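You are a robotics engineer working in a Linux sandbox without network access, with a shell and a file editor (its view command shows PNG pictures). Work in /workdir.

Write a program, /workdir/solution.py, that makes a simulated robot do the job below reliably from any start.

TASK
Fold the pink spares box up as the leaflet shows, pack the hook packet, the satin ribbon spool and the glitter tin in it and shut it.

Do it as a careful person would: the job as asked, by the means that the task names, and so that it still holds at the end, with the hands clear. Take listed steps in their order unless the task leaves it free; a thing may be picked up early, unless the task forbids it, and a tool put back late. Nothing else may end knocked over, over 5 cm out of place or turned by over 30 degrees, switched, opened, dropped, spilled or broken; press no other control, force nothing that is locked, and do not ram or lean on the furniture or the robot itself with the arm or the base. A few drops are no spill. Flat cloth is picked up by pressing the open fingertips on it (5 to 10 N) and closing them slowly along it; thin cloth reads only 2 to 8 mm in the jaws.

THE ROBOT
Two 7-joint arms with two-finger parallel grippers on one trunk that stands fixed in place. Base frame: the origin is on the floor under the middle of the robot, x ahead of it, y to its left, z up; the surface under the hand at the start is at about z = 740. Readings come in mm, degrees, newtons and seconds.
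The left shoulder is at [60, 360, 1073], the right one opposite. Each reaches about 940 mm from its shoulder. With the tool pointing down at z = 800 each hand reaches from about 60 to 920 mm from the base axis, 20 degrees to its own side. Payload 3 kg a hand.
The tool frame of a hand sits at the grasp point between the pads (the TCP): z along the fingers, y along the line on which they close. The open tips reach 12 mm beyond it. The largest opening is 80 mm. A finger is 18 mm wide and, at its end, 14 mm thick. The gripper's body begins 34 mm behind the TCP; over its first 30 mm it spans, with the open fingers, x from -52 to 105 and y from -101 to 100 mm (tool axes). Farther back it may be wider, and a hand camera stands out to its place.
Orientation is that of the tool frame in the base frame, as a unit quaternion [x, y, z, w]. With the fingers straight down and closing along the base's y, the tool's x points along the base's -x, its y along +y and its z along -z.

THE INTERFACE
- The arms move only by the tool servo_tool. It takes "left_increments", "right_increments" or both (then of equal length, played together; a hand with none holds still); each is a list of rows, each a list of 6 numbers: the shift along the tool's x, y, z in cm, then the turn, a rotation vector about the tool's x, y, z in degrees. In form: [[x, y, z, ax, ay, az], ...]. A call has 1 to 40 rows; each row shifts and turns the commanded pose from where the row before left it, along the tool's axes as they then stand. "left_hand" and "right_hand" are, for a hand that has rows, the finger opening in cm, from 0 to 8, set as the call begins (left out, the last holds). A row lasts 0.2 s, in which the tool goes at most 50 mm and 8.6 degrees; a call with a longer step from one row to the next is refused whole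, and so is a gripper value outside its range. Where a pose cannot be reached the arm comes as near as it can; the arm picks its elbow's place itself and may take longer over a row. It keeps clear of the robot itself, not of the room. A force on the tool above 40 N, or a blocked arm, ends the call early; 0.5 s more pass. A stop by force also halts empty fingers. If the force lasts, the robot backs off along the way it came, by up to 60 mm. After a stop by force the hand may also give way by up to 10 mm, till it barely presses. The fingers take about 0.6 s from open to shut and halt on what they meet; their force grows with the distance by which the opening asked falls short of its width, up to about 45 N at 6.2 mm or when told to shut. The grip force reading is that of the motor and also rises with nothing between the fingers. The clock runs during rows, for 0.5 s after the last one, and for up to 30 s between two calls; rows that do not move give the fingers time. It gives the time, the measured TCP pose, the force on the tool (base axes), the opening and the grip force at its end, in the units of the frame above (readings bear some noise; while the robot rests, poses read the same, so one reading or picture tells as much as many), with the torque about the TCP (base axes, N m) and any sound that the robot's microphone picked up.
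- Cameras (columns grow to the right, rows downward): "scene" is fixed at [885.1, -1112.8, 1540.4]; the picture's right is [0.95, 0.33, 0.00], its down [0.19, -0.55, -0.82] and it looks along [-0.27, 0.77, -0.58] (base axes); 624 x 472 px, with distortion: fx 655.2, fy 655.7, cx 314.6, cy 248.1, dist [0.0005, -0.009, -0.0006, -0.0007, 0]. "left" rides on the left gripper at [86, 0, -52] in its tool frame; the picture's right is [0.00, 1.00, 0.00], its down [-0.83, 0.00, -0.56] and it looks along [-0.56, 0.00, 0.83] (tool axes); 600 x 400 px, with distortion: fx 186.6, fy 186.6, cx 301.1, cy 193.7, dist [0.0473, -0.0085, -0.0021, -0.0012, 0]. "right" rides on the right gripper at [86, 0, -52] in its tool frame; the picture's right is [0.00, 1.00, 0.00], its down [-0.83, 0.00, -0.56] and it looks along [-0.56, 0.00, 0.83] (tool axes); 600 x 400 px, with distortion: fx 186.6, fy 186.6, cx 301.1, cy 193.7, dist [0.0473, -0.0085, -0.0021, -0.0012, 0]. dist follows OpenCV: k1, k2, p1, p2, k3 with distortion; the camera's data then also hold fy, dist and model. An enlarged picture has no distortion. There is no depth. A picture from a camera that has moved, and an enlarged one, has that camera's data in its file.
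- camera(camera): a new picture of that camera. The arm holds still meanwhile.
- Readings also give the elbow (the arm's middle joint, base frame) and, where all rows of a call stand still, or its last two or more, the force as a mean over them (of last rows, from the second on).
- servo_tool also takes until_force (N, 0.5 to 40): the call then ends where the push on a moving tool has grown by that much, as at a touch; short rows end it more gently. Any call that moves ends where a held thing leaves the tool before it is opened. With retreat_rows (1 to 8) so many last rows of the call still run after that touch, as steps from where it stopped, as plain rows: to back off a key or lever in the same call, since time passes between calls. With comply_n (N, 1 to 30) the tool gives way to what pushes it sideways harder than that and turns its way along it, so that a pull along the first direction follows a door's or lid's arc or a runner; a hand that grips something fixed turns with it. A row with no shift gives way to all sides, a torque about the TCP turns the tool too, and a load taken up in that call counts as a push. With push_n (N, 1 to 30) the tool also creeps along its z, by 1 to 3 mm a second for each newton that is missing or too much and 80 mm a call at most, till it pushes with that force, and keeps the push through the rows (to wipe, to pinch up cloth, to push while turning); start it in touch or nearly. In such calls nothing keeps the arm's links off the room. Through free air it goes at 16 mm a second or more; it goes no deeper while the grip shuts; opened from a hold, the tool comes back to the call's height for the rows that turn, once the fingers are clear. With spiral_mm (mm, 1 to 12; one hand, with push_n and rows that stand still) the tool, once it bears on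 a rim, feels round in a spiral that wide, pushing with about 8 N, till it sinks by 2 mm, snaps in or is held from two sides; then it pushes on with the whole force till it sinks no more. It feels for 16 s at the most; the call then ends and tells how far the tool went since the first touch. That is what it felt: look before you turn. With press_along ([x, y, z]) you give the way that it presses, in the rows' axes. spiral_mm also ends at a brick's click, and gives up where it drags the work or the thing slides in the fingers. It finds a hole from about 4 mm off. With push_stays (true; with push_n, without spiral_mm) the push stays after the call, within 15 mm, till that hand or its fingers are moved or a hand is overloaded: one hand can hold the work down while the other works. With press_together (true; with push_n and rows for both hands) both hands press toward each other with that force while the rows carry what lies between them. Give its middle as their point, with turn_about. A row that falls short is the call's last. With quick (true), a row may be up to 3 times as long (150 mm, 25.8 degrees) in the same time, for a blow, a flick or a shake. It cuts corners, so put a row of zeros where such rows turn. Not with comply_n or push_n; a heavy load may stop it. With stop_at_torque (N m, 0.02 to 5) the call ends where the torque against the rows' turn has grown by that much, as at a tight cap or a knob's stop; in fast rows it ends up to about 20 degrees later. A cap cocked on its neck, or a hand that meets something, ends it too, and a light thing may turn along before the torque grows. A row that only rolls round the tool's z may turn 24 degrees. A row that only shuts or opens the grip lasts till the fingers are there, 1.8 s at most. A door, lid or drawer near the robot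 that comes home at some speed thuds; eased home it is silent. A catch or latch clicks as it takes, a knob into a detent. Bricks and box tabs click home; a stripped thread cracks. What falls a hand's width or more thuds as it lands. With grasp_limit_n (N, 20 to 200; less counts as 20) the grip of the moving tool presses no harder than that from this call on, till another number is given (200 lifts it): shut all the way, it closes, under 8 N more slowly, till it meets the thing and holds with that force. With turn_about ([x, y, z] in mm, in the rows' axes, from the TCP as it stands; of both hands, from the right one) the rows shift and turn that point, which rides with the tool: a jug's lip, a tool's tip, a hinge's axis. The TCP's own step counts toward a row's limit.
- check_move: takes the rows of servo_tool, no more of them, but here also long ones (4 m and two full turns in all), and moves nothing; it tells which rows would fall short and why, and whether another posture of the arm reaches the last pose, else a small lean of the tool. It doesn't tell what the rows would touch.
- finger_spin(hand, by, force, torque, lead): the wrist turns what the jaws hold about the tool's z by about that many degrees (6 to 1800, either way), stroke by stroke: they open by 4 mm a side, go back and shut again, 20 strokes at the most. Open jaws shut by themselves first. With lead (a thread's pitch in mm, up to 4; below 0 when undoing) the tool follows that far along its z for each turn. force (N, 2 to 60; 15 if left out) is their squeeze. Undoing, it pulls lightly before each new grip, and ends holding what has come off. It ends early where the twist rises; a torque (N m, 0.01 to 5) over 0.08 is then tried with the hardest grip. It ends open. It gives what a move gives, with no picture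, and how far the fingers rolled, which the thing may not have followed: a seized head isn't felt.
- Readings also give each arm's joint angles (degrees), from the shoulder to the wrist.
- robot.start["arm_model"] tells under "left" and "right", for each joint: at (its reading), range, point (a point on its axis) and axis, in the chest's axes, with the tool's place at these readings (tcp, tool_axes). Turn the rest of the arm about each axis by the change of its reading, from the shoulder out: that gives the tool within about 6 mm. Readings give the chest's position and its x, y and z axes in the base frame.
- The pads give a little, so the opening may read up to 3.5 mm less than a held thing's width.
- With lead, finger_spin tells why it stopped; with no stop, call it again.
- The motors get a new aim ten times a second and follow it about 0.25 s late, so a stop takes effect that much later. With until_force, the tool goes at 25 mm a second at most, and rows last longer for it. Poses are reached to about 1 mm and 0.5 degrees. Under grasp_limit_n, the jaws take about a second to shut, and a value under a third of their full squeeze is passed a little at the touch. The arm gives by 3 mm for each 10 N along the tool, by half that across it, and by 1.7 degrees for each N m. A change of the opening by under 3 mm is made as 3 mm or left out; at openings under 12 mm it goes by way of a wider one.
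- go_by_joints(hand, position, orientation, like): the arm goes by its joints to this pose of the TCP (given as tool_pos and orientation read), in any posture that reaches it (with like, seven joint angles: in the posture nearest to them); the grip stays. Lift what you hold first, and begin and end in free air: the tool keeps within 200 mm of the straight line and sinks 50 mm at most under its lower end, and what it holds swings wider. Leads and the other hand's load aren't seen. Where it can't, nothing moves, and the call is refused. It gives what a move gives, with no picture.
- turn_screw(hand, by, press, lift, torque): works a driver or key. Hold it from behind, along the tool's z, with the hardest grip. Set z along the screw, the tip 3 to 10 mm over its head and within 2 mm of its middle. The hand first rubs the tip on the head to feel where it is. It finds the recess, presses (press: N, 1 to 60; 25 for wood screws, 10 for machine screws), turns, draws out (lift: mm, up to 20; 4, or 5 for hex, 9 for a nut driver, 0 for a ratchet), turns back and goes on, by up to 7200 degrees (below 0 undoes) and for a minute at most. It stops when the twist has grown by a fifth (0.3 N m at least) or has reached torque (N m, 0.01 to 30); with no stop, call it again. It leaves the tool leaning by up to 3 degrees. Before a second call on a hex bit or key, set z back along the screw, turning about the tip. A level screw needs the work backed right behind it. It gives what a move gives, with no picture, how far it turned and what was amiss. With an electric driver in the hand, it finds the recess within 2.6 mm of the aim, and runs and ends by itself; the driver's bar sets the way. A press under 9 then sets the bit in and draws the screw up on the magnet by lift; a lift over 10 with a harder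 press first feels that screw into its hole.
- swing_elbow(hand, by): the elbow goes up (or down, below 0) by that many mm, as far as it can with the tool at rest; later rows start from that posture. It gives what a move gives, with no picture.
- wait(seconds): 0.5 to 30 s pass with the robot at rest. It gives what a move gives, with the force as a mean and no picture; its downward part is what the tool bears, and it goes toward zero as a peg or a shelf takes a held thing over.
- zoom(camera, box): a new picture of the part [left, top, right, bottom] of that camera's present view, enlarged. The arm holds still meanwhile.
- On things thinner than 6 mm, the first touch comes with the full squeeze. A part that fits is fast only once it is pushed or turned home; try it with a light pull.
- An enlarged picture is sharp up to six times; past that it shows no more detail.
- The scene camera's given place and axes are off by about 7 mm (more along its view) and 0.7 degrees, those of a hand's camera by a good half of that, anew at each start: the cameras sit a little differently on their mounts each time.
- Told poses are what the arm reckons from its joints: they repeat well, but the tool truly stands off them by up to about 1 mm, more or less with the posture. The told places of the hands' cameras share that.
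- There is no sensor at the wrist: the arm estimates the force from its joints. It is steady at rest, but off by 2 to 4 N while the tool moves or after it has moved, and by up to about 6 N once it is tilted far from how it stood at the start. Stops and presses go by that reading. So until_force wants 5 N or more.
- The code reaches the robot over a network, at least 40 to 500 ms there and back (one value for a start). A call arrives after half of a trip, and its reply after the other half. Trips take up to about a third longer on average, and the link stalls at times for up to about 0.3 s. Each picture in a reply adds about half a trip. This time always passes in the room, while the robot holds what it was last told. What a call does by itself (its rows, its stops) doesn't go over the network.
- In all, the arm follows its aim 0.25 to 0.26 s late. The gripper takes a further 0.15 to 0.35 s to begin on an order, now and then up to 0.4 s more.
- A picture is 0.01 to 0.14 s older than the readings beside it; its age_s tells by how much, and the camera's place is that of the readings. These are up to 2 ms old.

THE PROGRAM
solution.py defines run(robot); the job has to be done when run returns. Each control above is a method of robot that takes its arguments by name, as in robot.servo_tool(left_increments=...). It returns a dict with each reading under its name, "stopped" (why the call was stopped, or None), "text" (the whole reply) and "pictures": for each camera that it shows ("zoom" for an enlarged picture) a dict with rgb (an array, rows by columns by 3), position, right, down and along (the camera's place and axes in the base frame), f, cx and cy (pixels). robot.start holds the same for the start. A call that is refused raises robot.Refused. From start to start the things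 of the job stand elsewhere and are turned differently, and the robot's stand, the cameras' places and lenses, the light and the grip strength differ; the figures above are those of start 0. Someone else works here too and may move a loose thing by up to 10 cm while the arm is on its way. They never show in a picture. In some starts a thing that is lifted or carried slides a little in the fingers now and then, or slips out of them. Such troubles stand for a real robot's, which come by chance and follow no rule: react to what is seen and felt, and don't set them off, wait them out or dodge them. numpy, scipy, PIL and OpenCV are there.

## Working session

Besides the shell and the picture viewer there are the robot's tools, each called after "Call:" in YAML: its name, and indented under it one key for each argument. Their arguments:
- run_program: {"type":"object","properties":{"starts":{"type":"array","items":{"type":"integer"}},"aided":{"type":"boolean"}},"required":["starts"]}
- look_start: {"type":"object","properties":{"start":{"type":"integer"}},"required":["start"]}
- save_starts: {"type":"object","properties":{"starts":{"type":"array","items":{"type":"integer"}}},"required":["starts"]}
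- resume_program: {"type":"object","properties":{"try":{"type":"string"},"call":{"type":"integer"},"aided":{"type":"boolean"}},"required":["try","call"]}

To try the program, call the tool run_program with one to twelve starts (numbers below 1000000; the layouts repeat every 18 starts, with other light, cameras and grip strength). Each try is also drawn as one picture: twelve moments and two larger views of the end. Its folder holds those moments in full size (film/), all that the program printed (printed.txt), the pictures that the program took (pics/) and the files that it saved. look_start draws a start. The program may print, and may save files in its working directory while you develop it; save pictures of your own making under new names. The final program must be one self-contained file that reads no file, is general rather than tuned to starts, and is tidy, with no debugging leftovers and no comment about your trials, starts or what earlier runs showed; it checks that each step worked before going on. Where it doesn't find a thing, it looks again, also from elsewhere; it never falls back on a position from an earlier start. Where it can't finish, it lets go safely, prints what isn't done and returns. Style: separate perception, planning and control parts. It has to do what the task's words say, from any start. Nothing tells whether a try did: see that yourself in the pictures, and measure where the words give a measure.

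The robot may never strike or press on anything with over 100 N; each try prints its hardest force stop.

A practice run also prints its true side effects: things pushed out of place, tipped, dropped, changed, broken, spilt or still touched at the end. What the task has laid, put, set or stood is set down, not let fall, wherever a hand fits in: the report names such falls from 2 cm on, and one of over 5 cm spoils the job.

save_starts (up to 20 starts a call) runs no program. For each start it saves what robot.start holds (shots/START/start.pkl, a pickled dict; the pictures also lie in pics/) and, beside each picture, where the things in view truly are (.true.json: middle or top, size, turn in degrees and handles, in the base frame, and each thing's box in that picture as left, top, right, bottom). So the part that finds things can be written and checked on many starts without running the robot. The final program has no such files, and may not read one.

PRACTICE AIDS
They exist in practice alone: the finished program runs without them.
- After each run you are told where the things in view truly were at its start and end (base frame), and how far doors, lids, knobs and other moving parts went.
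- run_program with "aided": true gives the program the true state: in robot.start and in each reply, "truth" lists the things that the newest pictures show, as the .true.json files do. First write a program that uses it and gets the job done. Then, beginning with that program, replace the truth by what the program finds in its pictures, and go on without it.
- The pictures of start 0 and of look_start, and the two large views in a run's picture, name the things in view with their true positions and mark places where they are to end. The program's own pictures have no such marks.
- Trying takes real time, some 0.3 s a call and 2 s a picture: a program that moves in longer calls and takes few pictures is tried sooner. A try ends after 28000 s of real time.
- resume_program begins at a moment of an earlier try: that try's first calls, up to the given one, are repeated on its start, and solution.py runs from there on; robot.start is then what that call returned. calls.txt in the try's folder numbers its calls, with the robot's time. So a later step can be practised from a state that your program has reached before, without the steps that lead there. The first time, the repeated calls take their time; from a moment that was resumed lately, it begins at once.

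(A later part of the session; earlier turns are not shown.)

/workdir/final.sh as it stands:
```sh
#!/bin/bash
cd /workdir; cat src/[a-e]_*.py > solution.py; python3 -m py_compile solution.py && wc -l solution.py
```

View /workdir/dev/m.png

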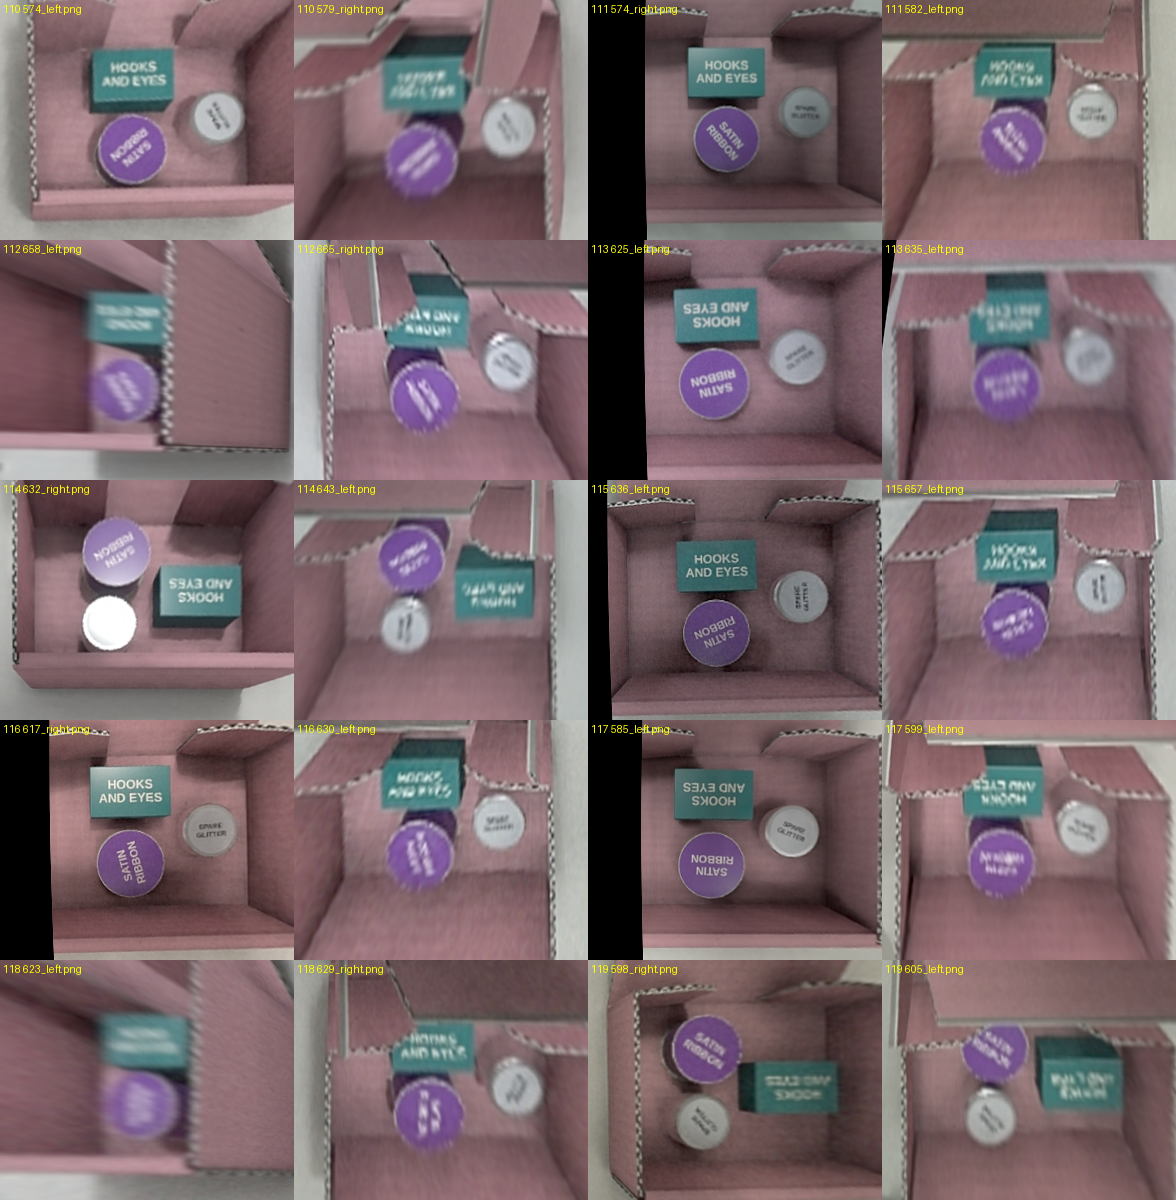

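```bash
cd /workdir && cp solution.py dev/final_075.py
```

```text
(no output)
```

Call:
run_program:
  starts: [120,121,122,123,124,125,126,127,140,145]

```text
start 120: the program ran to its end; ended at 1177 s after 638 calls; force stops 1, the hardest at 40 N; side effects: none; picture: runs/076_start120/film.png
truly, at the start (base frame, mm): pink spares box middle [577.0, -263.0, 741.0], turned 79.0 degrees; hook packet middle [820.0, -224.0, 749.0], turned 51.0 degrees; pink spares box inside top [575.0, -263.0, 743.0], turned 79.0 degrees; satin ribbon spool middle [582.0, -18.0, 749.0], turned -137.0 degrees; glitter tin middle [704.0, -90.0, 749.0], turned -34.0 degrees; pink spares box left back ear middle [464.0, -354.0, 741.0], turned to 0.0 degrees (shut 90.0, open 0.0); pink spares box left lid wing middle [378.0, -326.0, 741.0], turned to 0.0 degrees (shut 90.0, open 0.0); pink spares box left side middle [554.0, -373.0, 741.0], turned to -0.0 degrees (shut 90.0, open 0.0); pink spares box back wall middle [486.0, -245.0, 741.0], turned to -0.0 degrees (shut 90.0, open 0.0); pink spares box lid middle [401.0, -227.0, 741.0], turned to -0.0 degrees (shut 90.0, open 0.0); pink spares box lid flap middle [320.0, -211.0, 741.0], turned to 0.0 degrees (shut 90.0, open 0.0); pink spares box left front ear middle [645.0, -391.0, 741.0], turned to -0.0 degrees (shut 90.0, open 0.0); pink spares box right lid wing middle [418.0, -128.0, 741.0], turned to 0.0 degrees (shut 90.0, open 0.0); pink spares box front wall middle [667.0, -281.0, 741.0], turned to -0.0 degrees (shut 90.0, open 0.0); pink spares box right back ear middle [509.0, -135.0, 741.0], turned to 0.0 degrees (shut 90.0, open 0.0); pink spares box right side middle [599.0, -153.0, 741.0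], turned to -0.0 degrees (shut 90.0, open 0.0)
truly, at the end (base frame, mm): pink spares box middle [589.0, -178.0, 741.0], turned 77.0 degrees; pink spares box inside top [587.0, -178.0, 743.0], turned 77.0 degrees; pink spares box left lid wing middle [566.0, -257.0, 775.0], turned to 89.7 degrees (shut 90.0, open 0.0); pink spares box left side middle [569.0, -263.0, 767.0], turned to 89.2 degrees (shut 90.0, open 0.0); pink spares box lid middle [582.0, -176.0, 794.0], turned to 91.2 degrees (shut 90.0, open 0.0); pink spares box back wall middle [523.0, -163.0, 767.0], turned to 87.4 degrees (shut 90.0, open 0.0); pink spares box wall top middle [651.0, -192.0, 793.0], turned to 88.5 degrees (shut 90.0, open 0.0); pink spares box right back ear middle [540.0, -107.0, 767.0], turned to 89.4 degrees (shut 90.0, open 0.0); pink spares box lid flap middle [643.0, -190.0, 774.0], turned to 88.3 degrees (shut 90.0, open 0.0); pink spares box inner wall middle [647.0, -191.0, 768.0], turned to 90.7 degrees (shut 90.0, open 0.0); pink spares box front wall middle [654.0, -193.0, 767.0], turned to 89.4 degrees (shut 90.0, open 0.0); pink spares box right lid wing middle [604.0, -97.0, 775.0], turned to 89.0 degrees (shut 90.0, open 0.0); pink spares box right side middle [608.0, -93.0, 767.0], turned to 89.2 degrees (shut 90.0, open 0.0); pink spares box right front ear middle [664.0, -136.0, 767.0], turned to 89.6 degrees (shut 90.0, open 0.0)
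truly, parts that move: pink spares box left back ear turns from 90 (shut) to 0 (open) degrees: 0 at the start, -62.7 to 142.6 on the way, 89.4 at the end; pink spares box left lid wing turns from 90 (shut) to 0 (open) degrees: 0 at the start, 0 to 155.7 on the way, 89.7 at the end; pink spares box left side turns from 90 (shut) to 0 (open) degrees: -0 at the start, -0 to 156.1 on the way, 89.2 at the end; pink spares box back wall turns from 90 (shut) to 0 (open) degrees: -0 at the start, -4.5 to 87.4 on the way, 87.4 at the end; pink spares box lid turns from 90 (shut) to 0 (open) degrees: -0 at the start, -0.1 to 91.2 on the way, 91.2 at the end; pink spares box lid flap turns from 90 (shut) to 0 (open) degrees: 0 at the start, 0 to 106.8 on the way, 88.3 at the end; pink spares box left front ear turns from 90 (shut) to 0 (open) degrees: -0 at the start, -55.5 to 147.6 on the way, 89.6 at the end; pink spares box right lid wing turns from 90 (shut) to 0 (open) degrees: 0 at the start, 0 to 154 on the way, 89 at the end

start 121: the program ran to its end; ended at 1205 s after 631 calls; force stops 2, the hardest at 40 N; side effects: none; picture: runs/076_start121/film.png
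truly, at the start (base frame, mm): pink spares box middle [622.0, -192.0, 741.0], turned 51.0 degrees; hook packet middle [785.0, -80.0, 749.0], turned -70.0 degrees; pink spares box inside top [621.0, -191.0, 743.0], turned 51.0 degrees; satin ribbon spool middle [731.0, 1.0, 749.0], turned -166.0 degrees; glitter tin middle [866.0, -118.0, 749.0], turned 18.0 degrees; pink spares box left side middle [551.0, -279.0, 741.0], turned to -0.0 degrees (shut 90.0, open 0.0); pink spares box left front ear middle [622.0, -337.0, 741.0], turned to -0.0 degrees (shut 90.0, open 0.0); pink spares box left back ear middle [480.0, -220.0, 741.0], turned to 0.0 degrees (shut 90.0, open 0.0); pink spares box front wall middle [693.0, -251.0, 741.0], turned to -0.0 degrees (shut 90.0, open 0.0); pink spares box back wall middle [551.0, -133.0, 741.0], turned to -0.0 degrees (shut 90.0, open 0.0); pink spares box wall top middle [716.0, -269.0, 741.0], turned to -0.0 degrees (shut 90.0, open 0.0); pink spares box left lid wing middle [417.0, -154.0, 741.0], turned to 0.0 degrees (shut 90.0, open 0.0); pink spares box inner wall middle [738.0, -287.0, 741.0], turned to -0.0 degrees (shut 90.0, open 0.0); box leaflet middle [865.0, 102.0, 873.0], turned -45.0 degrees; pink spares box lid middle [484.0, -78.0, 741.0], turned to -0.0 degrees (shut 90.0, open 0.0); pink spares box right side middle [693.0, -105.0, 741.0], turned to -0.0 degrees (shut 90.0, open 0.0)
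truly, at the end (base frame, mm): pink spares box inside top [637.0, -97.0, 743.0], turned 39.0 degrees; pink spares box left lid wing middle [572.0, -148.0, 774.0], turned to 89.6 degrees (shut 90.0, open 0.0); pink spares box left side middle [571.0, -154.0, 767.0], turned to 89.2 degrees (shut 90.0, open 0.0); pink spares box left back ear middle [553.0, -87.0, 767.0], turned to 89.4 degrees (shut 90.0, open 0.0); pink spares box wall top middle [678.0, -148.0, 793.0], turned to 87.2 degrees (shut 90.0, open 0.0); pink spares box lid middle [634.0, -93.0, 793.0], turned to 92.2 degrees (shut 90.0, open 0.0); pink spares box lid flap middle [673.0, -141.0, 772.0], turned to 87.5 degrees (shut 90.0, open 0.0); pink spares box inner wall middle [676.0, -145.0, 768.0], turned to 92.0 degrees (shut 90.0, open 0.0); pink spares box front wall middle [681.0, -150.0, 767.0], turned to 89.4 degrees (shut 90.0, open 0.0); pink spares box back wall middle [595.0, -46.0, 767.0], turned to 87.5 degrees (shut 90.0, open 0.0)
truly, parts that move: pink spares box left side turns from 90 (shut) to 0 (open) degrees: -0 at the start, -0 to 156.4 on the way, 89.2 at the end; pink spares box left front ear turns from 90 (shut) to 0 (open) degrees: -0 at the start, -57.4 to 147.3 on the way, 89.6 at the end; pink spares box left back ear turns from 90 (shut) to 0 (open) degrees: 0 at the start, -57.2 to 145.5 on the way, 89.4 at the end; pink spares box front wall turns from 90 (shut) to 0 (open) degrees: -0 at the start, -0.2 to 90.5 on the way, 89.4 at the end; pink spares box back wall turns from 90 (shut) to 0 (open) degrees: -0 at the start, -3.4 to 87.5 on the way, 87.5 at the end; pink spares box wall top turns from 90 (shut) to 0 (open) degrees: -0 at the start, -0.1 to 91.8 on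 the way, 87.2 at the end; pink spares box left lid wing turns from 90 (shut) to 0 (open) degrees: 0 at the start, 0 to 155.3 on the way, 89.6 at the end; pink spares box inner wall turns from 90 (shut) to 0 (open) degrees: -0 at the start, -0 to 139 on the way, 92 at the end

start 122: the program ran to its end; ended at 1282 s after 622 calls; force stops 3, the hardest at 40 N; side effects: none; picture: runs/076_start122/film.png
truly, at the start (base frame, mm): pink spares box middle [461.0, -176.0, 741.0], turned -146.0 degrees; hook packet middle [780.0, -233.0, 749.0], turned 151.0 degrees; pink spares box inside top [462.0, -177.0, 743.0], turned -146.0 degrees; satin ribbon spool middle [636.0, -33.0, 749.0], turned 144.0 degrees; glitter tin middle [749.0, -149.0, 749.0], turned -91.0 degrees; pink spares box left front ear middle [502.0, -37.0, 741.0], turned to -0.0 degrees (shut 90.0, open 0.0); pink spares box right lid wing middle [480.0, -384.0, 741.0], turned to 0.0 degrees (shut 90.0, open 0.0); pink spares box inner wall middle [377.0, -52.0, 741.0], turned to -0.0 degrees (shut 90.0, open 0.0); pink spares box wall top middle [393.0, -76.0, 741.0], turned to -0.0 degrees (shut 90.0, open 0.0); pink spares box front wall middle [409.0, -100.0, 741.0], turned to -0.0 degrees (shut 90.0, open 0.0); pink spares box left side middle [554.0, -113.0, 741.0], turned to -0.0 degrees (shut 90.0, open 0.0); pink spares box lid middle [562.0, -324.0, 741.0], turned to -0.0 degrees (shut 90.0, open 0.0); pink spares box lid flap middle [608.0, -393.0, 741.0], turned to 0.0 degrees (shut 90.0, open 0.0); pink spares box right back ear middle [420.0, -315.0, 741.0], turned to 0.0 degrees (shut 90.0, open 0.0); pink spares box back wall middle [513.0, -252.0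, 741.0], turned to -0.0 degrees (shut 90.0, open 0.0); orange reel cap middle [665.0, -474.0, 749.0], turned 45.0 degrees
truly, at the end (base frame, mm): pink spares box middle [497.0, -105.0, 741.0], turned -150.0 degrees; pink spares box right lid wing middle [428.0, -150.0, 774.0], turned to 88.9 degrees (shut 90.0, open 0.0); pink spares box right side middle [422.0, -149.0, 767.0], turned to 89.2 degrees (shut 90.0, open 0.0); pink spares box lid middle [500.0, -111.0, 793.0], turned to 92.0 degrees (shut 90.0, open 0.0); pink spares box back wall middle [531.0, -163.0, 767.0], turned to 87.5 degrees (shut 90.0, open 0.0); pink spares box wall top middle [465.0, -50.0, 793.0], turned to 85.9 degrees (shut 90.0, open 0.0); pink spares box lid flap middle [469.0, -57.0, 773.0], turned to 87.6 degrees (shut 90.0, open 0.0); pink spares box inner wall middle [467.0, -53.0, 768.0], turned to 93.2 degrees (shut 90.0, open 0.0); pink spares box front wall middle [463.0, -47.0, 767.0], turned to 89.4 degrees (shut 90.0, open 0.0); pink spares box left lid wing middle [570.0, -67.0, 774.0], turned to 89.0 degrees (shut 90.0, open 0.0); pink spares box left side middle [572.0, -61.0, 767.0], turned to 89.2 degrees (shut 90.0, open 0.0); orange reel cap middle [665.0, -474.0, 749.0], turned 45.0 degrees
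truly, parts that move: pink spares box left front ear turns from 90 (shut) to 0 (open) degrees: -0 at the start, -55.8 to 143.8 on the way, 89.6 at the end; pink spares box right lid wing turns from 90 (shut) to 0 (open) degrees: 0 at the start, 0 to 153.6 on the way, 88.9 at the end; pink spares box inner wall turns from 90 (shut) to 0 (open) degrees: -0 at the start, -0 to 135.3 on the way, 93.2 at the end; pink spares box wall top turns from 90 (shut) to 0 (open) degrees: -0 at the start, -0.4 to 90.4 on the way, 85.9 at the end; pink spares box front wall turns from 90 (shut) to 0 (open) degrees: -0 at the start, -0.1 to 90.6 on the way, 89.4 at the end; pink spares box left side turns from 90 (shut) to 0 (open) degrees: -0 at the start, -0 to 156.1 on the way, 89.2 at the end; pink spares box lid turns from 90 (shut) to 0 (open) degrees: -0 at the start, -0.2 to 92 on the way, 92 at the end; pink spares box lid flap turns from 90 (shut) to 0 (open) degrees: 0 at the start, 0 to 102.8 on the way, 87.6 at the end

start 123: the program ran to its end; ended at 1299 s after 639 calls; force stops 0; side effects: none; picture: runs/076_start123/film.png
truly, at the start (base frame, mm): pink spares box middle [591.0, -201.0, 741.0], turned 70.0 degrees; hook packet middle [794.0, -109.0, 749.0], turned -37.0 degrees; pink spares box inside top [590.0, -200.0, 743.0], turned 70.0 degrees; satin ribbon spool middle [623.0, 26.0, 749.0], turned 12.0 degrees; glitter tin middle [697.0, -12.0, 749.0], turned -34.0 degrees; pink spares box right lid wing middle [454.0, -44.0, 741.0], turned to 0.0 degrees (shut 90.0, open 0.0); pink spares box right back ear middle [543.0, -64.0, 741.0], turned to 0.0 degrees (shut 90.0, open 0.0); pink spares box left side middle [553.0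, -306.0, 741.0], turned to -0.0 degrees (shut 90.0, open 0.0); pink spares box left front ear middle [640.0, -338.0, 741.0], turned to -0.0 degrees (shut 90.0, open 0.0); pink spares box left back ear middle [467.0, -275.0, 741.0], turned to 0.0 degrees (shut 90.0, open 0.0); orange reel cap middle [700.0, -439.0, 749.0], turned 45.0 degrees; pink spares box lid middle [423.0, -140.0, 741.0], turned to -0.0 degrees (shut 90.0, open 0.0); pink spares box right side middle [629.0, -95.0, 741.0], turned to -0.0 degrees (shut 90.0, open 0.0); pink spares box lid flap middle [345.0, -112.0, 741.0], turned to 0.0 degrees (shut 90.0, open 0.0); pink spares box back wall middle [505.0, -169.0, 741.0], turned to -0.0 degrees (shut 90.0, open 0.0); teal bobbin middle [742.0, -396.0, 746.0], turned 45.0 degrees
truly, at the end (base frame, mm): pink spares box middle [606.0, -161.0, 741.0], turned 62.0 degrees; pink spares box inside top [605.0, -160.0, 743.0], turned 62.0 degrees; pink spares box left lid wing middle [564.0, -231.0, 774.0], turned to 90.8 degrees (shut 90.0, open 0.0); pink spares box left side middle [565.0, -237.0, 767.0], turned to 89.2 degrees (shut 90.0, open 0.0); pink spares box lid middle [600.0, -157.0, 793.0], turned to 92.0 degrees (shut 90.0, open 0.0); pink spares box back wall middle [546.0, -129.0, 767.0], turned to 87.5 degrees (shut 90.0, open 0.0); pink spares box wall top middle [662.0, -191.0, 793.0], turned to 88.3 degrees (shut 90.0, open 0.0); pink spares box lid flap middle [655.0, -187.0, 773.0], turned to 87.6 degrees (shut 90.0, open 0.0); pink spares box inner wall middle [659.0, -189.0, 768.0], turned to 90.9 degrees (shut 90.0, open 0.0); pink spares box front wall middle [665.0, -192.0, 767.0], turned to 89.4 degrees (shut 90.0, open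 0.0); pink spares box right back ear middle [578.0, -79.0, 767.0], turned to 89.4 degrees (shut 90.0, open 0.0); pink spares box right lid wing middle [641.0, -86.0, 774.0], turned to 89.5 degrees (shut 90.0, open 0.0); pink spares box right front ear middle [689.0, -140.0, 767.0], turned to 89.6 degrees (shut 90.0, open 0.0); pink spares box right side middle [647.0, -84.0, 767.0], turned to 89.2 degrees (shut 90.0, open 0.0); orange reel cap middle [700.0, -439.0, 749.0], turned 45.0 degrees
truly, parts that move: pink spares box right lid wing turns from 90 (shut) to 0 (open) degrees: 0 at the start, 0 to 154.7 on the way, 89.5 at the end; pink spares box right back ear turns from 90 (shut) to 0 (open) degrees: 0 at the start, -55.2 to 142.7 on the way, 89.4 at the end; pink spares box left side turns from 90 (shut) to 0 (open) degrees: -0 at the start, -0 to 156.3 on the way, 89.2 at the end; pink spares box left front ear turns from 90 (shut) to 0 (open) degrees: -0 at the start, -55.6 to 146.5 on the way, 89.6 at the end; pink spares box left back ear turns from 90 (shut) to 0 (open) degrees: 0 at the start, -63.2 to 145.1 on the way, 89.4 at the end; pink spares box lid turns from 90 (shut) to 0 (open) degrees: -0 at the start, -0.2 to 92 on the way, 92 at the end; pink spares box right side turns from 90 (shut) to 0 (open) degrees: -0 at the start, -0 to 155.9 on the way, 89.2 at the end; pink spares box lid flap turns from 90 (shut) to 0 (open) degrees: 0 at the start, 0 to 108.6 on the way, 87.6 at the end

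start 124: the program ran to its end; ended at 1172 s after 564 calls; force stops 1, the hardest at 40 N; side effects: none; picture: runs/076_start124/film.png
truly, at the start (base frame, mm): pink spares box middle [641.0, -160.0, 741.0], turned 38.0 degrees; hook packet middle [920.0, -186.0, 749.0], turned -121.0 degrees; pink spares box inside top [640.0, -158.0, 743.0], turned 38.0 degrees; satin ribbon spool middle [776.0, -9.0, 749.0], turned -44.0 degrees; glitter tin middle [826.0, -74.0, 749.0], turned 60.0 degrees; pink spares box lid flap middle [478.0, 45.0, 741.0], turned to -0.0 degrees (shut 90.0, open 0.0); pink spares box left front ear middle [610.0, -302.0, 741.0], turned to -0.0 degrees (shut 90.0, open 0.0); pink spares box right lid wing middle [607.0, 46.0, 741.0], turned to 0.0 degrees (shut 90.0, open 0.0); pink spares box lid middle [529.0, -19.0, 741.0], turned to -0.0 degrees (shut 90.0, open 0.0); pink spares box left side middle [553.0, -229.0, 741.0], turned to -0.0 degrees (shut 90.0, open 0.0); pink spares box right back ear middle [671.0, -18.0, 741.0], turned to 0.0 degrees (shut 90.0, open 0.0); pink spares box inner wall middle [734.0, -277.0, 741.0], turned to -0.0 degrees (shut 90.0, open 0.0); pink spares box wall top middle [716.0, -255.0, 741.0], turned to -0.0 degrees (shut 90.0, open 0.0); pink spares box front wall middle [698.0, -232.0, 741.0], turned to -0.0 degrees (shut 90.0, open 0.0); pink spares box left lid wing middle [448.0, -80.0, 741.0], turned to 0.0 degrees (shut 90.0, open 0.0); pink spares box back wall middle [583.0, -87.0, 741.0], turned to -0.0 degrees (shut 90.0, open 0.0)
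truly, at the end (base frame, mm): pink spares box inside top [625.0, -158.0, 743.0], turned 17.0 degrees; pink spares box left lid wing middle [545.0, -179.0, 773.0], turned to 88.6 degrees (shut 90.0, open 0.0); pink spares box left side middle [542.0, -184.0, 767.0], turned to 89.4 degrees (shut 90.0, open 0.0); pink spares box wall top middle [644.0, -220.0, 793.0], turned to 87.2 degrees (shut 90.0, open 0.0); pink spares box lid middle [623.0, -152.0, 792.0], turned to 92.8 degrees (shut 90.0, open 0.0); pink spares box lid flap middle [641.0, -212.0, 771.0], turned to 86.9 degrees (shut 90.0, open 0.0); pink spares box left back ear middle [551.0, -115.0, 767.0], turned to 89.4 degrees (shut 90.0, open 0.0); pink spares box front wall middle [645.0, -223.0, 767.0], turned to 89.4 degrees (shut 90.0, open 0.0); pink spares box inner wall middle [643.0, -216.0, 768.0], turned to 92.0 degrees (shut 90.0, open 0.0); pink spares box back wall middle [605.0, -94.0, 767.0], turned to 87.5 degrees (shut 90.0, open 0.0)
truly, parts that move: pink spares box lid flap turns from 90 (shut) to 0 (open) degrees: -0 at the start, -0.1 to 102.6 on the way, 86.9 at the end; pink spares box left front ear turns from 90 (shut) to 0 (open) degrees: -0 at the start, -57.1 to 147.4 on the way, 89.6 at the end; pink spares box right lid wing turns from 90 (shut) to 0 (open) degrees: 0 at the start, 0 to 156.4 on the way, 90.3 at the end; pink spares box lid turns from 90 (shut) to 0 (open) degrees: -0 at the start, -0.3 to 92.8 on the way, 92.8 at the end; pink spares box left side turns from 90 (shut) to 0 (open) degrees: -0 at the start, -0 to 156.2 on the way, 89.4 at the end; pink spares box right back ear turns from 90 (shut) to 0 (open) degrees: 0 at the start, -53.9 to 142.2 on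 the way, 89.5 at the end; pink spares box inner wall turns from 90 (shut) to 0 (open) degrees: -0 at the start, -0 to 135.8 on the way, 92 at the end; pink spares box wall top turns from 90 (shut) to 0 (open) degrees: -0 at the start, -0 to 91.7 on the way, 87.2 at the end

start 125: the program ran to its end; ended at 975 s after 541 calls; force stops 1, the hardest at 40 N; side effects: none; picture: runs/076_start125/film.png
truly, at the start (base frame, mm): pink spares box middle [614.0, -117.0, 741.0], turned 25.0 degrees; hook packet middle [867.0, -83.0, 749.0], turned -98.0 degrees; pink spares box inside top [614.0, -116.0, 743.0], turned 25.0 degrees; satin ribbon spool middle [664.0, 166.0, 749.0], turned -25.0 degrees; glitter tin middle [777.0, 10.0, 749.0], turned -103.0 degrees; pink spares box lid flap middle [503.0, 120.0, 741.0], turned to 0.0 degrees (shut 90.0, open 0.0); pink spares box right lid wing middle [628.0, 91.0, 741.0], turned to 0.0 degrees (shut 90.0, open 0.0); pink spares box left front ear middle [553.0, -249.0, 741.0], turned to -0.0 degrees (shut 90.0, open 0.0); pink spares box left side middle [513.0, -165.0, 741.0], turned to -0.0 degrees (shut 90.0, open 0.0); box leaflet middle [865.0, 172.0, 873.0], turned -45.0 degrees; pink spares box lid middle [538.0, 45.0, 741.0], turned to -0.0 degrees (shut 90.0, open 0.0); pink spares box front wall middle [654.0, -201.0, 741.0], turned to -0.0 degrees (shut 90.0, open 0.0); pink spares box wall top middle [666.0, -227.0, 741.0], turned to -0.0 degrees (shut 90.0, open 0.0); pink spares box inner wall middle [678.0, -252.0, 741.0], turned to -0.0 degrees (shut 90.0, open 0.0); pink spares box left back ear middle [474.0, -82.0, 741.0], turned to 0.0 degrees (shut 90.0, open 0.0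); pink spares box right back ear middle [677.0, 14.0, 741.0], turned to 0.0 degrees (shut 90.0, open 0.0)
truly, at the end (base frame, mm): pink spares box middle [606.0, -115.0, 741.0], turned 24.0 degrees; pink spares box inside top [605.0, -113.0, 743.0], turned 24.0 degrees; pink spares box left lid wing middle [529.0, -144.0, 772.0], turned to 89.1 degrees (shut 90.0, open 0.0); pink spares box left front ear middle [579.0, -196.0, 767.0], turned to 89.6 degrees (shut 90.0, open 0.0); pink spares box left side middle [527.0, -150.0, 767.0], turned to 89.4 degrees (shut 90.0, open 0.0); pink spares box wall top middle [632.0, -173.0, 793.0], turned to 86.8 degrees (shut 90.0, open 0.0); pink spares box lid middle [603.0, -108.0, 791.0], turned to 93.3 degrees (shut 90.0, open 0.0); pink spares box lid flap middle [628.0, -165.0, 769.0], turned to 86.4 degrees (shut 90.0, open 0.0); pink spares box front wall middle [633.0, -176.0, 767.0], turned to 89.4 degrees (shut 90.0, open 0.0); pink spares box inner wall middle [630.0, -169.0, 768.0], turned to 92.4 degrees (shut 90.0, open 0.0); pink spares box left back ear middle [527.0, -81.0, 767.0], turned to 89.5 degrees (shut 90.0, open 0.0); pink spares box back wall middle [578.0, -53.0, 767.0], turned to 87.6 degrees (shut 90.0, open 0.0)
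truly, parts that move: pink spares box lid flap turns from 90 (shut) to 0 (open) degrees: 0 at the start, 0 to 104.4 on the way, 86.4 at the end; pink spares box right lid wing turns from 90 (shut) to 0 (open) degrees: 0 at the start, 0 to 154.8 on the way, 88.9 at the end; pink spares box left front ear turns from 90 (shut) to 0 (open) degrees: -0 at the start, -56.3 to 146.3 on the way, 89.6 at the end; pink spares box left side turns from 90 (shut) to 0 (open) degrees: -0 at the start, -0 to 156.3 on the way, 89.4 at the end; pink spares box lid turns from 90 (shut) to 0 (open) degrees: -0 at the start, -0.5 to 93.3 on the way, 93.3 at the end; pink spares box front wall turns from 90 (shut) to 0 (open) degrees: -0 at the start, -0.1 to 90.6 on the way, 89.4 at the end; pink spares box wall top turns from 90 (shut) to 0 (open) degrees: -0 at the start, -0 to 92.4 on the way, 86.8 at the end; pink spares box inner wall turns from 90 (shut) to 0 (open) degrees: -0 at the start, -0 to 136 on the way, 92.4 at the end

start 126: the program ran to its end; ended at 1019 s after 572 calls; force stops 2, the hardest at 40 N; side effects: none; picture: runs/076_start126/film.png
truly, at the start (base frame, mm): pink spares box middle [589.0, -237.0, 741.0], turned 27.0 degrees; hook packet middle [780.0, -160.0, 749.0], turned -41.0 degrees; pink spares box inside top [588.0, -236.0, 743.0], turned 27.0 degrees; satin ribbon spool middle [588.0, 87.0, 749.0], turned -36.0 degrees; glitter tin middle [691.0, -58.0, 749.0], turned -53.0 degrees; pink spares box left side middle [489.0, -288.0, 741.0], turned to -0.0 degrees (shut 90.0, open 0.0); pink spares box lid flap middle [471.0, -4.0, 741.0], turned to 0.0 degrees (shut 90.0, open 0.0); pink spares box left back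 ear middle [448.0, -206.0, 741.0], turned to 0.0 degrees (shut 90.0, open 0.0); pink spares box left front ear middle [530.0, -370.0, 741.0], turned to -0.0 degrees (shut 90.0, open 0.0); pink spares box lid middle [508.0, -77.0, 741.0], turned to -0.0 degrees (shut 90.0, open 0.0); pink spares box right lid wing middle [597.0, -29.0, 741.0], turned to 0.0 degrees (shut 90.0, open 0.0); pink spares box left lid wing middle [417.0, -120.0, 741.0], turned to 0.0 degrees (shut 90.0, open 0.0); pink spares box back wall middle [547.0, -155.0, 741.0], turned to -0.0 degrees (shut 90.0, open 0.0); pink spares box front wall middle [630.0, -320.0, 741.0], turned to -0.0 degrees (shut 90.0, open 0.0); box leaflet middle [763.0, 120.0, 873.0], turned -43.0 degrees; pink spares box wall top middle [643.0, -346.0, 741.0], turned to -0.0 degrees (shut 90.0, open 0.0)
truly, at the end (base frame, mm): pink spares box middle [602.0, -168.0, 741.0], turned 27.0 degrees; pink spares box inside top [602.0, -166.0, 743.0], turned 27.0 degrees; pink spares box left lid wing middle [527.0, -202.0, 775.0], turned to 89.2 degrees (shut 90.0, open 0.0); pink spares box left side middle [525.0, -207.0, 767.0], turned to 89.6 degrees (shut 90.0, open 0.0); pink spares box left front ear middle [580.0, -250.0, 767.0], turned to 89.6 degrees (shut 90.0, open 0.0); pink spares box wall top middle [632.0, -224.0, 793.0], turned to 86.8 degrees (shut 90.0, open 0.0); pink spares box lid middle [599.0, -161.0, 793.0], turned to 91.6 degrees (shut 90.0, open 0.0); pink spares box left back ear middle [522.0, -138.0, 767.0], turned to 89.4 degrees (shut 90.0, open 0.0); pink spares box lid flap middle [628.0, -217.0, 773.0], turned to 87.9 degrees (shut 90.0, open 0.0); pink spares box inner wall middle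 [630.0, -221.0, 768.0], turned to 92.3 degrees (shut 90.0, open 0.0); pink spares box front wall middle [633.0, -227.0, 767.0], turned to 89.4 degrees (shut 90.0, open 0.0); pink spares box back wall middle [571.0, -107.0, 767.0], turned to 87.4 degrees (shut 90.0, open 0.0); pink spares box right side middle [680.0, -128.0, 767.0], turned to 89.2 degrees (shut 90.0, open 0.0); orange reel cap middle [700.0, -438.0, 749.0], turned 45.0 degrees
truly, parts that move: pink spares box left side turns from 90 (shut) to 0 (open) degrees: -0 at the start, -0 to 155.9 on the way, 89.6 at the end; pink spares box lid flap turns from 90 (shut) to 0 (open) degrees: 0 at the start, 0 to 101.9 on the way, 87.9 at the end; pink spares box left back ear turns from 90 (shut) to 0 (open) degrees: 0 at the start, -56.4 to 146.5 on the way, 89.4 at the end; pink spares box left front ear turns from 90 (shut) to 0 (open) degrees: -0 at the start, -56 to 146.7 on the way, 89.6 at the end; pink spares box lid turns from 90 (shut) to 0 (open) degrees: -0 at the start, -0.6 to 91.6 on the way, 91.6 at the end; pink spares box right lid wing turns from 90 (shut) to 0 (open) degrees: 0 at the start, 0 to 155.4 on the way, 89.4 at the end; pink spares box left lid wing turns from 90 (shut) to 0 (open) degrees: 0 at the start, 0 to 155.3 on the way, 89.2 at the end; pink spares box back wall turns from 90 (shut) to 0 (open) degrees: -0 at the start, -3.6 to 87.4 on the way, 87.4 at the end

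start 127: the program ran to its end; ended at 1228 s after 623 calls; force stops 3, the hardest at 40 N; side effects: none; picture: runs/076_start127/film.png
truly, at the start (base frame, mm): pink spares box middle [542.0, 85.0, 741.0], turned 68.0 degrees; hook packet middle [822.0, 257.0, 749.0], turned 169.0 degrees; pink spares box inside top [540.0, 85.0, 743.0], turned 68.0 degrees; satin ribbon spool middle [524.0, 282.0, 749.0], turned 26.0 degrees; glitter tin middle [732.0, 210.0, 749.0], turned 6.0 degrees; box leaflet middle [590.0, 434.0, 873.0], turned 0.0 degrees; pink spares box left side middle [500.0, -20.0, 741.0], turned to -0.0 degrees (shut 90.0, open 0.0); pink spares box left back ear middle [415.0, 15.0, 741.0], turned to 0.0 degrees (shut 90.0, open 0.0); pink spares box left front ear middle [586.0, -54.0, 741.0], turned to -0.0 degrees (shut 90.0, open 0.0); pink spares box back wall middle [456.0, 119.0, 741.0], turned to -0.0 degrees (shut 90.0, open 0.0); pink spares box front wall middle [627.0, 50.0, 741.0], turned to -0.0 degrees (shut 90.0, open 0.0); pink spares box left lid wing middle [335.0, 59.0, 741.0], turned to 0.0 degrees (shut 90.0, open 0.0); pink spares box wall top middle [654.0, 39.0, 741.0], turned to -0.0 degrees (shut 90.0, open 0.0); pink spares box inner wall middle [680.0, 29.0, 741.0], turned to -0.0 degrees (shut 90.0, open 0.0); pink spares box lid middle [375.0, 151.0, 741.0], turned to -0.0 degrees (shut 90.0, open 0.0); pink spares box right side middle [583.0, 189.0, 741.0], turned to -0.0 degrees (shut 90.0, open 0.0)
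truly, at the end (base frame, mm): pink spares box middle [603.0, 51.0, 741.0], turned 69.0 degrees; box leaflet middle [590.0, 434.0, 873.0], turned 0.0 degrees; pink spares box right lid wing middle [629.0, 129.0, 774.0], turned to 89.6 degrees (shut 90.0, open 0.0); pink spares box back wall middle [540.0, 76.0, 767.0], turned to 87.4 degrees (shut 90.0, open 0.0); pink spares box right side middle [635.0, 132.0, 767.0], turned to 89.2 degrees (shut 90.0, open 0.0); pink spares box lid middle [597.0, 54.0, 793.0], turned to 91.7 degrees (shut 90.0, open 0.0); pink spares box left lid wing middle [570.0, -24.0, 774.0], turned to 89.3 degrees (shut 90.0, open 0.0); pink spares box left side middle [572.0, -30.0, 767.0], turned to 89.2 degrees (shut 90.0, open 0.0)
truly, parts that move: pink spares box left side turns from 90 (shut) to 0 (open) degrees: -0 at the start, -0 to 156.3 on the way, 89.2 at the end; pink spares box left back ear turns from 90 (shut) to 0 (open) degrees: 0 at the start, -63.4 to 145.9 on the way, 89.4 at the end; pink spares box left front ear turns from 90 (shut) to 0 (open) degrees: -0 at the start, -55.3 to 147.6 on the way, 89.6 at the end; pink spares box back wall turns from 90 (shut) to 0 (open) degrees: -0 at the start, -4.3 to 87.4 on the way, 87.4 at the end; pink spares box front wall turns from 90 (shut) to 0 (open) degrees: -0 at the start, -0.1 to 90.6 on the way, 89.4 at the end; pink spares box left lid wing turns from 90 (shut) to 0 (open) degrees: 0 at the start, 0 to 153.9 on the way, 89.3 at the end; pink spares box wall top turns from 90 (shut) to 0 (open) degrees: -0 at the start, -1.3 to 93.4 on the way, 87.5 at the end; pink spares box inner wall turns from 90 (shut) to 0 (open) degrees: -0 at the start, -0 to 136.4 on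 the way, 91.7 at the end

start 140: the program ran to its end; ended at 1252 s after 673 calls; force stops 1, the hardest at 40 N; side effects: none; picture: runs/076_start140/film.png
truly, at the start (base frame, mm): pink spares box middle [461.0, -176.0, 741.0], turned -146.0 degrees; hook packet middle [780.0, -233.0, 749.0], turned 150.0 degrees; pink spares box inside top [462.0, -178.0, 743.0], turned -146.0 degrees; satin ribbon spool middle [636.0, -33.0, 749.0], turned 144.0 degrees; glitter tin middle [749.0, -150.0, 749.0], turned -91.0 degrees; pink spares box lid middle [562.0, -325.0, 741.0], turned to -0.0 degrees (shut 90.0, open 0.0); pink spares box back wall middle [513.0, -253.0, 741.0], turned to -0.0 degrees (shut 90.0, open 0.0); pink spares box right lid wing middle [480.0, -384.0, 741.0], turned to 0.0 degrees (shut 90.0, open 0.0); pink spares box right back ear middle [420.0, -315.0, 741.0], turned to 0.0 degrees (shut 90.0, open 0.0); pink spares box lid flap middle [608.0, -393.0, 741.0], turned to 0.0 degrees (shut 90.0, open 0.0); pink spares box left lid wing middle [647.0, -270.0, 741.0], turned to 0.0 degrees (shut 90.0, open 0.0); pink spares box left front ear middle [502.0, -37.0, 741.0], turned to -0.0 degrees (shut 90.0, open 0.0); pink spares box left back ear middle [605.0, -189.0, 741.0], turned to 0.0 degrees (shut 90.0, open 0.0); pink spares box right side middle [368.0, -239.0, 741.0], turned to -0.0 degrees (shut 90.0, open 0.0); pink spares box inner wall middle [377.0, -52.0, 741.0], turned to -0.0 degrees (shut 90.0, open 0.0); pink spares box wall top middle [393.0, -76.0, 741.0], turned to -0.0 degrees (shut 90.0, open 0.0)
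truly, at the end (base frame, mm): pink spares box middle [496.0, -108.0, 741.0], turned -148.0 degrees; pink spares box right lid wing middle [428.0, -154.0, 774.0], turned to 89.9 degrees (shut 90.0, open 0.0); pink spares box right side middle [422.0, -153.0, 767.0], turned to 89.2 degrees (shut 90.0, open 0.0); pink spares box lid middle [500.0, -114.0, 793.0], turned to 92.0 degrees (shut 90.0, open 0.0); pink spares box back wall middle [531.0, -165.0, 767.0], turned to 87.5 degrees (shut 90.0, open 0.0); pink spares box wall top middle [463.0, -54.0, 793.0], turned to 84.8 degrees (shut 90.0, open 0.0); pink spares box lid flap middle [467.0, -61.0, 773.0], turned to 87.6 degrees (shut 90.0, open 0.0); pink spares box inner wall middle [465.0, -57.0, 768.0], turned to 94.4 degrees (shut 90.0, open 0.0); pink spares box front wall middle [461.0, -51.0, 767.0], turned to 89.5 degrees (shut 90.0, open 0.0); pink spares box left lid wing middle [568.0, -68.0, 774.0], turned to 90.6 degrees (shut 90.0, open 0.0); pink spares box left side middle [570.0, -62.0, 767.0], turned to 89.2 degrees (shut 90.0, open 0.0); orange reel cap middle [665.0, -474.0, 749.0], turned 45.0 degrees
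truly, parts that move: pink spares box lid turns from 90 (shut) to 0 (open) degrees: -0 at the start, -0.7 to 92 on the way, 92 at the end; pink spares box back wall turns from 90 (shut) to 0 (open) degrees: -0 at the start, -6.1 to 88.3 on the way, 87.5 at the end; pink spares box right lid wing turns from 90 (shut) to 0 (open) degrees: 0 at the start, 0 to 156 on the way, 89.9 at the end; pink spares box right back ear turns from 90 (shut) to 0 (open) degrees: 0 at the start, -56.8 to 141 on the way, 89.4 at the end; pink spares box lid flap turns from 90 (shut) to 0 (open) degrees: 0 at the start, 0 to 108.3 on the way, 87.6 at the end; pink spares box left lid wing turns from 90 (shut) to 0 (open) degrees: 0 at the start, 0 to 157.2 on the way, 90.6 at the end; pink spares box left front ear turns from 90 (shut) to 0 (open) degrees: -0 at the start, -56.3 to 144.2 on the way, 89.6 at the end; pink spares box left back ear turns from 90 (shut) to 0 (open) degrees: 0 at the start, -58.8 to 146 on the way, 89.4 at the end

start 145: the program ran to its end; ended at 1134 s after 580 calls; force stops 3, the hardest at 40 N; side effects: none; picture: runs/076_start145/film.png
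truly, at the start (base frame, mm): pink spares box middle [542.0, 84.0, 741.0], turned 68.0 degrees; hook packet middle [822.0, 257.0, 749.0], turned 169.0 degrees; pink spares box inside top [540.0, 85.0, 743.0], turned 68.0 degrees; satin ribbon spool middle [524.0, 282.0, 749.0], turned 26.0 degrees; glitter tin middle [732.0, 210.0, 749.0], turned 6.0 degrees; box leaflet middle [590.0, 434.0, 873.0], turned 0.0 degrees; pink spares box right lid wing middle [410.0, 246.0, 741.0], turned to 0.0 degrees (shut 90.0, open 0.0); pink spares box right back ear middle [498.0, 222.0, 741.0], turned to 0.0 degrees (shut 90.0, open 0.0); pink spares box right side middle [583.0, 188.0, 741.0], turned to -0.0 degrees (shut 90.0, open 0.0); pink spares box left front ear middle [586.0, -54.0, 741.0], turned to -0.0 degrees (shut 90.0, open 0.0); pink spares box lid middle [375.0, 151.0, 741.0], turned to -0.0 degrees (shut 90.0, open 0.0); pink spares box lid flap middle [299.0, 182.0, 741.0], turned to -0.0 degrees (shut 90.0, open 0.0); pink spares box back wall middle [456.0, 119.0, 741.0], turned to -0.0 degrees (shut 90.0, open 0.0); pink spares box inner wall middle [680.0, 29.0, 741.0], turned to -0.0 degrees (shut 90.0, open 0.0); pink spares box wall top middle [654.0, 39.0, 741.0], turned to -0.0 degrees (shut 90.0, open 0.0); pink spares box left side middle [500.0, -20.0, 741.0], turned to -0.0 degrees (shut 90.0, open 0.0)
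truly, at the end (base frame, mm): pink spares box middle [607.0, 45.0, 741.0], turned 67.0 degrees; box leaflet middle [590.0, 434.0, 873.0], turned 0.0 degrees; pink spares box right back ear middle [571.0, 124.0, 767.0], turned to 89.5 degrees (shut 90.0, open 0.0); pink spares box back wall middle [545.0, 72.0, 767.0], turned to 87.5 degrees (shut 90.0, open 0.0); pink spares box right lid wing middle [635.0, 122.0, 774.0], turned to 90.6 degrees (shut 90.0, open 0.0); pink spares box right side middle [641.0, 125.0, 767.0], turned to 89.2 degrees (shut 90.0, open 0.0); pink spares box lid middle [600.0, 48.0, 793.0], turned to 92.3 degrees (shut 90.0, open 0.0); pink spares box left lid wing middle [571.0, -29.0, 774.0], turned to 90.6 degrees (shut 90.0, open 0.0); pink spares box left side middle [573.0, -35.0, 767.0], turned to 89.2 degrees (shut 90.0, open 0.0)
truly, parts that move: pink spares box right lid wing turns from 90 (shut) to 0 (open) degrees: 0 at the start, 0 to 156.8 on the way, 90.6 at the end; pink spares box right back ear turns from 90 (shut) to 0 (open) degrees: 0 at the start, -57.7 to 142 on the way, 89.5 at the end; pink spares box right side turns from 90 (shut) to 0 (open) degrees: -0 at the start, -0 to 156.2 on the way, 89.2 at the end; pink spares box left front ear turns from 90 (shut) to 0 (open) degrees: -0 at the start, -55.2 to 146.4 on the way, 89.6 at the end; pink spares box lid turns from 90 (shut) to 0 (open) degrees: -0 at the start, -0.8 to 92.3 on the way, 92.3 at the end; pink spares box lid flap turns from 90 (shut) to 0 (open) degrees: -0 at the start, -0 to 107.1 on the way, 87.4 at the end; pink spares box back wall turns from 90 (shut) to 0 (open) degrees: -0 at the start, -3.3 to 87.7 on the way, 87.5 at the end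; pink spares box inner wall turns from 90 (shut) to 0 (open) degrees: -0 at the start, -0 to 140 on the way, 93.7 at the end
```

```bash
cd /workdir && for n in 120 121 122 123 124 125 126 127 140 145; do echo "$n: $(cat runs/076_start$n/printed.txt | head -3)"; done; cd dev && python3 inside.py 076 120:589:-178:77 121:637:-97:39 122:497:-105:-150 123:606:-161:62 124:625:-158:17 125:606:-115:24 126:602:-168:27 127:603:51:69 140:496:-108:-148 145:607:45:67
```

```text
120: 
121: 
122: 
123: 
124: 
125: 
126: 
127: 
140: 
145: 
```

View /workdir/dev/m.png

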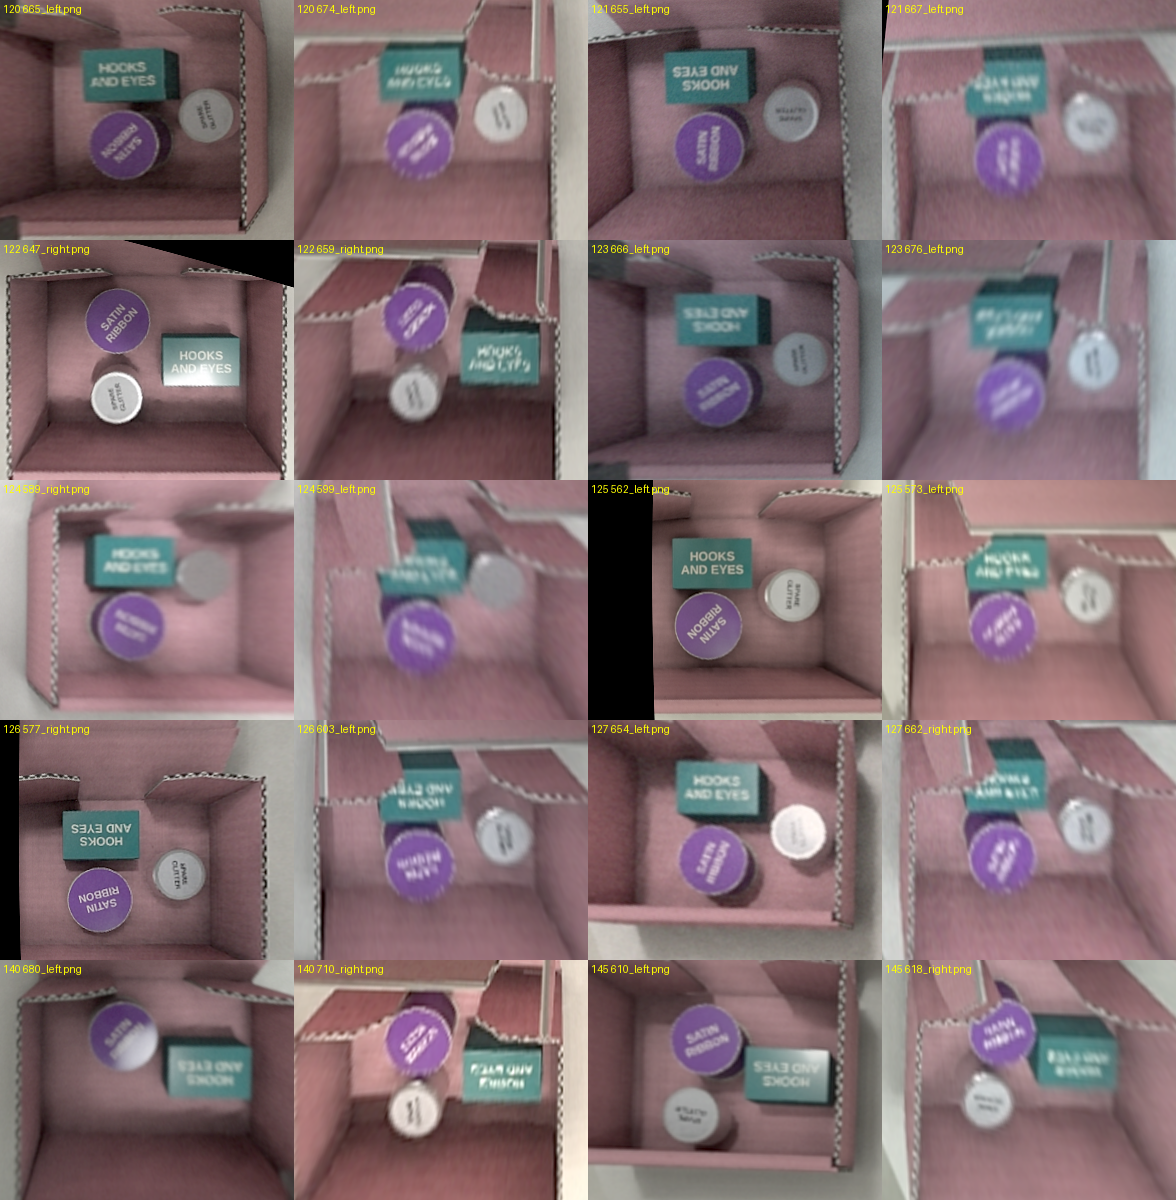

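```bash
cd /workdir && ls runs/076_start124/pics/*.png | tail -24 | xargs -n1 basename | tr '\n' ' '; echo; sed -n 490,545p runs/076_start124/calls.txt | tr '\n' ';'; cat dev/mont.py
```

```text
485_left.png 495_left.png 496_right.png 500_left.png 508_left.png 509_right.png 517_right.png 522_right.png 526_right.png 534_right.png 539_right.png 541_right.png 549_right.png 555_right.png 558_right.png 566_right.png 569_right.png 573_right.png 581_left.png 589_right.png 593_right.png 599_left.png 611_left.png 612_right.png 
490 1032.6 s servo_tool;491 1034.4 s servo_tool;492 1036.4 s servo_tool;493 1038.0 s servo_tool;494 1040.0 s servo_tool;495 1042.2 s go_by_joints;496 1047.6 s servo_tool;497 1047.9 s camera;498 1049.8 s servo_tool;499 1051.3 s servo_tool;500 1052.9 s servo_tool;501 1054.5 s servo_tool;502 1054.8 s camera;503 1060.0 s servo_tool;504 1061.6 s go_by_joints;505 1061.9 s camera;506 1063.9 s servo_tool;507 1065.7 s servo_tool;508 1067.7 s servo_tool;509 1069.4 s servo_tool;510 1070.8 s go_by_joints;511 1073.2 s servo_tool;512 1074.4 s servo_tool;513 1074.7 s camera;514 1076.7 s servo_tool;515 1078.2 s servo_tool;516 1078.5 s camera;517 1083.0 s servo_tool;518 1085.6 s go_by_joints;519 1087.0 s servo_tool;520 1087.3 s camera;521 1089.5 s servo_tool;522 1091.9 s servo_tool;523 1093.5 s servo_tool;524 1094.9 s servo_tool;525 1096.6 s servo_tool;526 1098.1 s go_by_joints;527 1102.4 s servo_tool;528 1102.7 s camera;529 1104.1 s servo_tool;530 1105.5 s go_by_joints;531 1109.1 s servo_tool;532 1111.3 s servo_tool;533 1113.3 s go_by_joints;534 1114.9 s servo_tool;535 1115.2 s camera;536 1118.8 s servo_tool;537 1120.1 s go_by_joints;538 1122.7 s servo_tool;539 1123.0 s camera;540 1125.6 s servo_tool;541 1127.2 s servo_tool;542 1128.5 s servo_tool;543 1130.3 s go_by_joints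;544 1133.9 s servo_tool;545 1134.2 s camera;import sys, numpy as np, glob
from PIL import Image, ImageDraw
def mont(files,cols,out='dev/m.png',scale=1.0):
    I=[Image.open(f).convert('RGB') for f in files]
    I=[i.resize((int(i.width*scale),int(i.height*scale)),Image.LANCZOS) for i in I]
    w=max(i.width for i in I); h=max(i.height for i in I); rows=(len(I)+cols-1)//cols
    M=Image.new('RGB',(w*cols,h*rows))
    for k,i in enumerate(I):
        ImageDraw.Draw(i).text((3,3),files[k].split('/')[-1],fill=(255,255,0)); M.paste(i,((k%cols)*w,(k//cols)*h))
    M.save(out)
if __name__=='__main__':
    mont(sys.argv[3:],int(sys.argv[1]),scale=float(sys.argv[2]))
```

```bash
cd /workdir && P=runs/076_start124/pics; python3 dev/mont.py 3 0.8 $P/549_right.png $P/555_right.png $P/558_right.png $P/566_right.png $P/569_right.png $P/573_right.png $P/581_left.png $P/589_right.png $P/593_right.png
```

```text
(no output)
```

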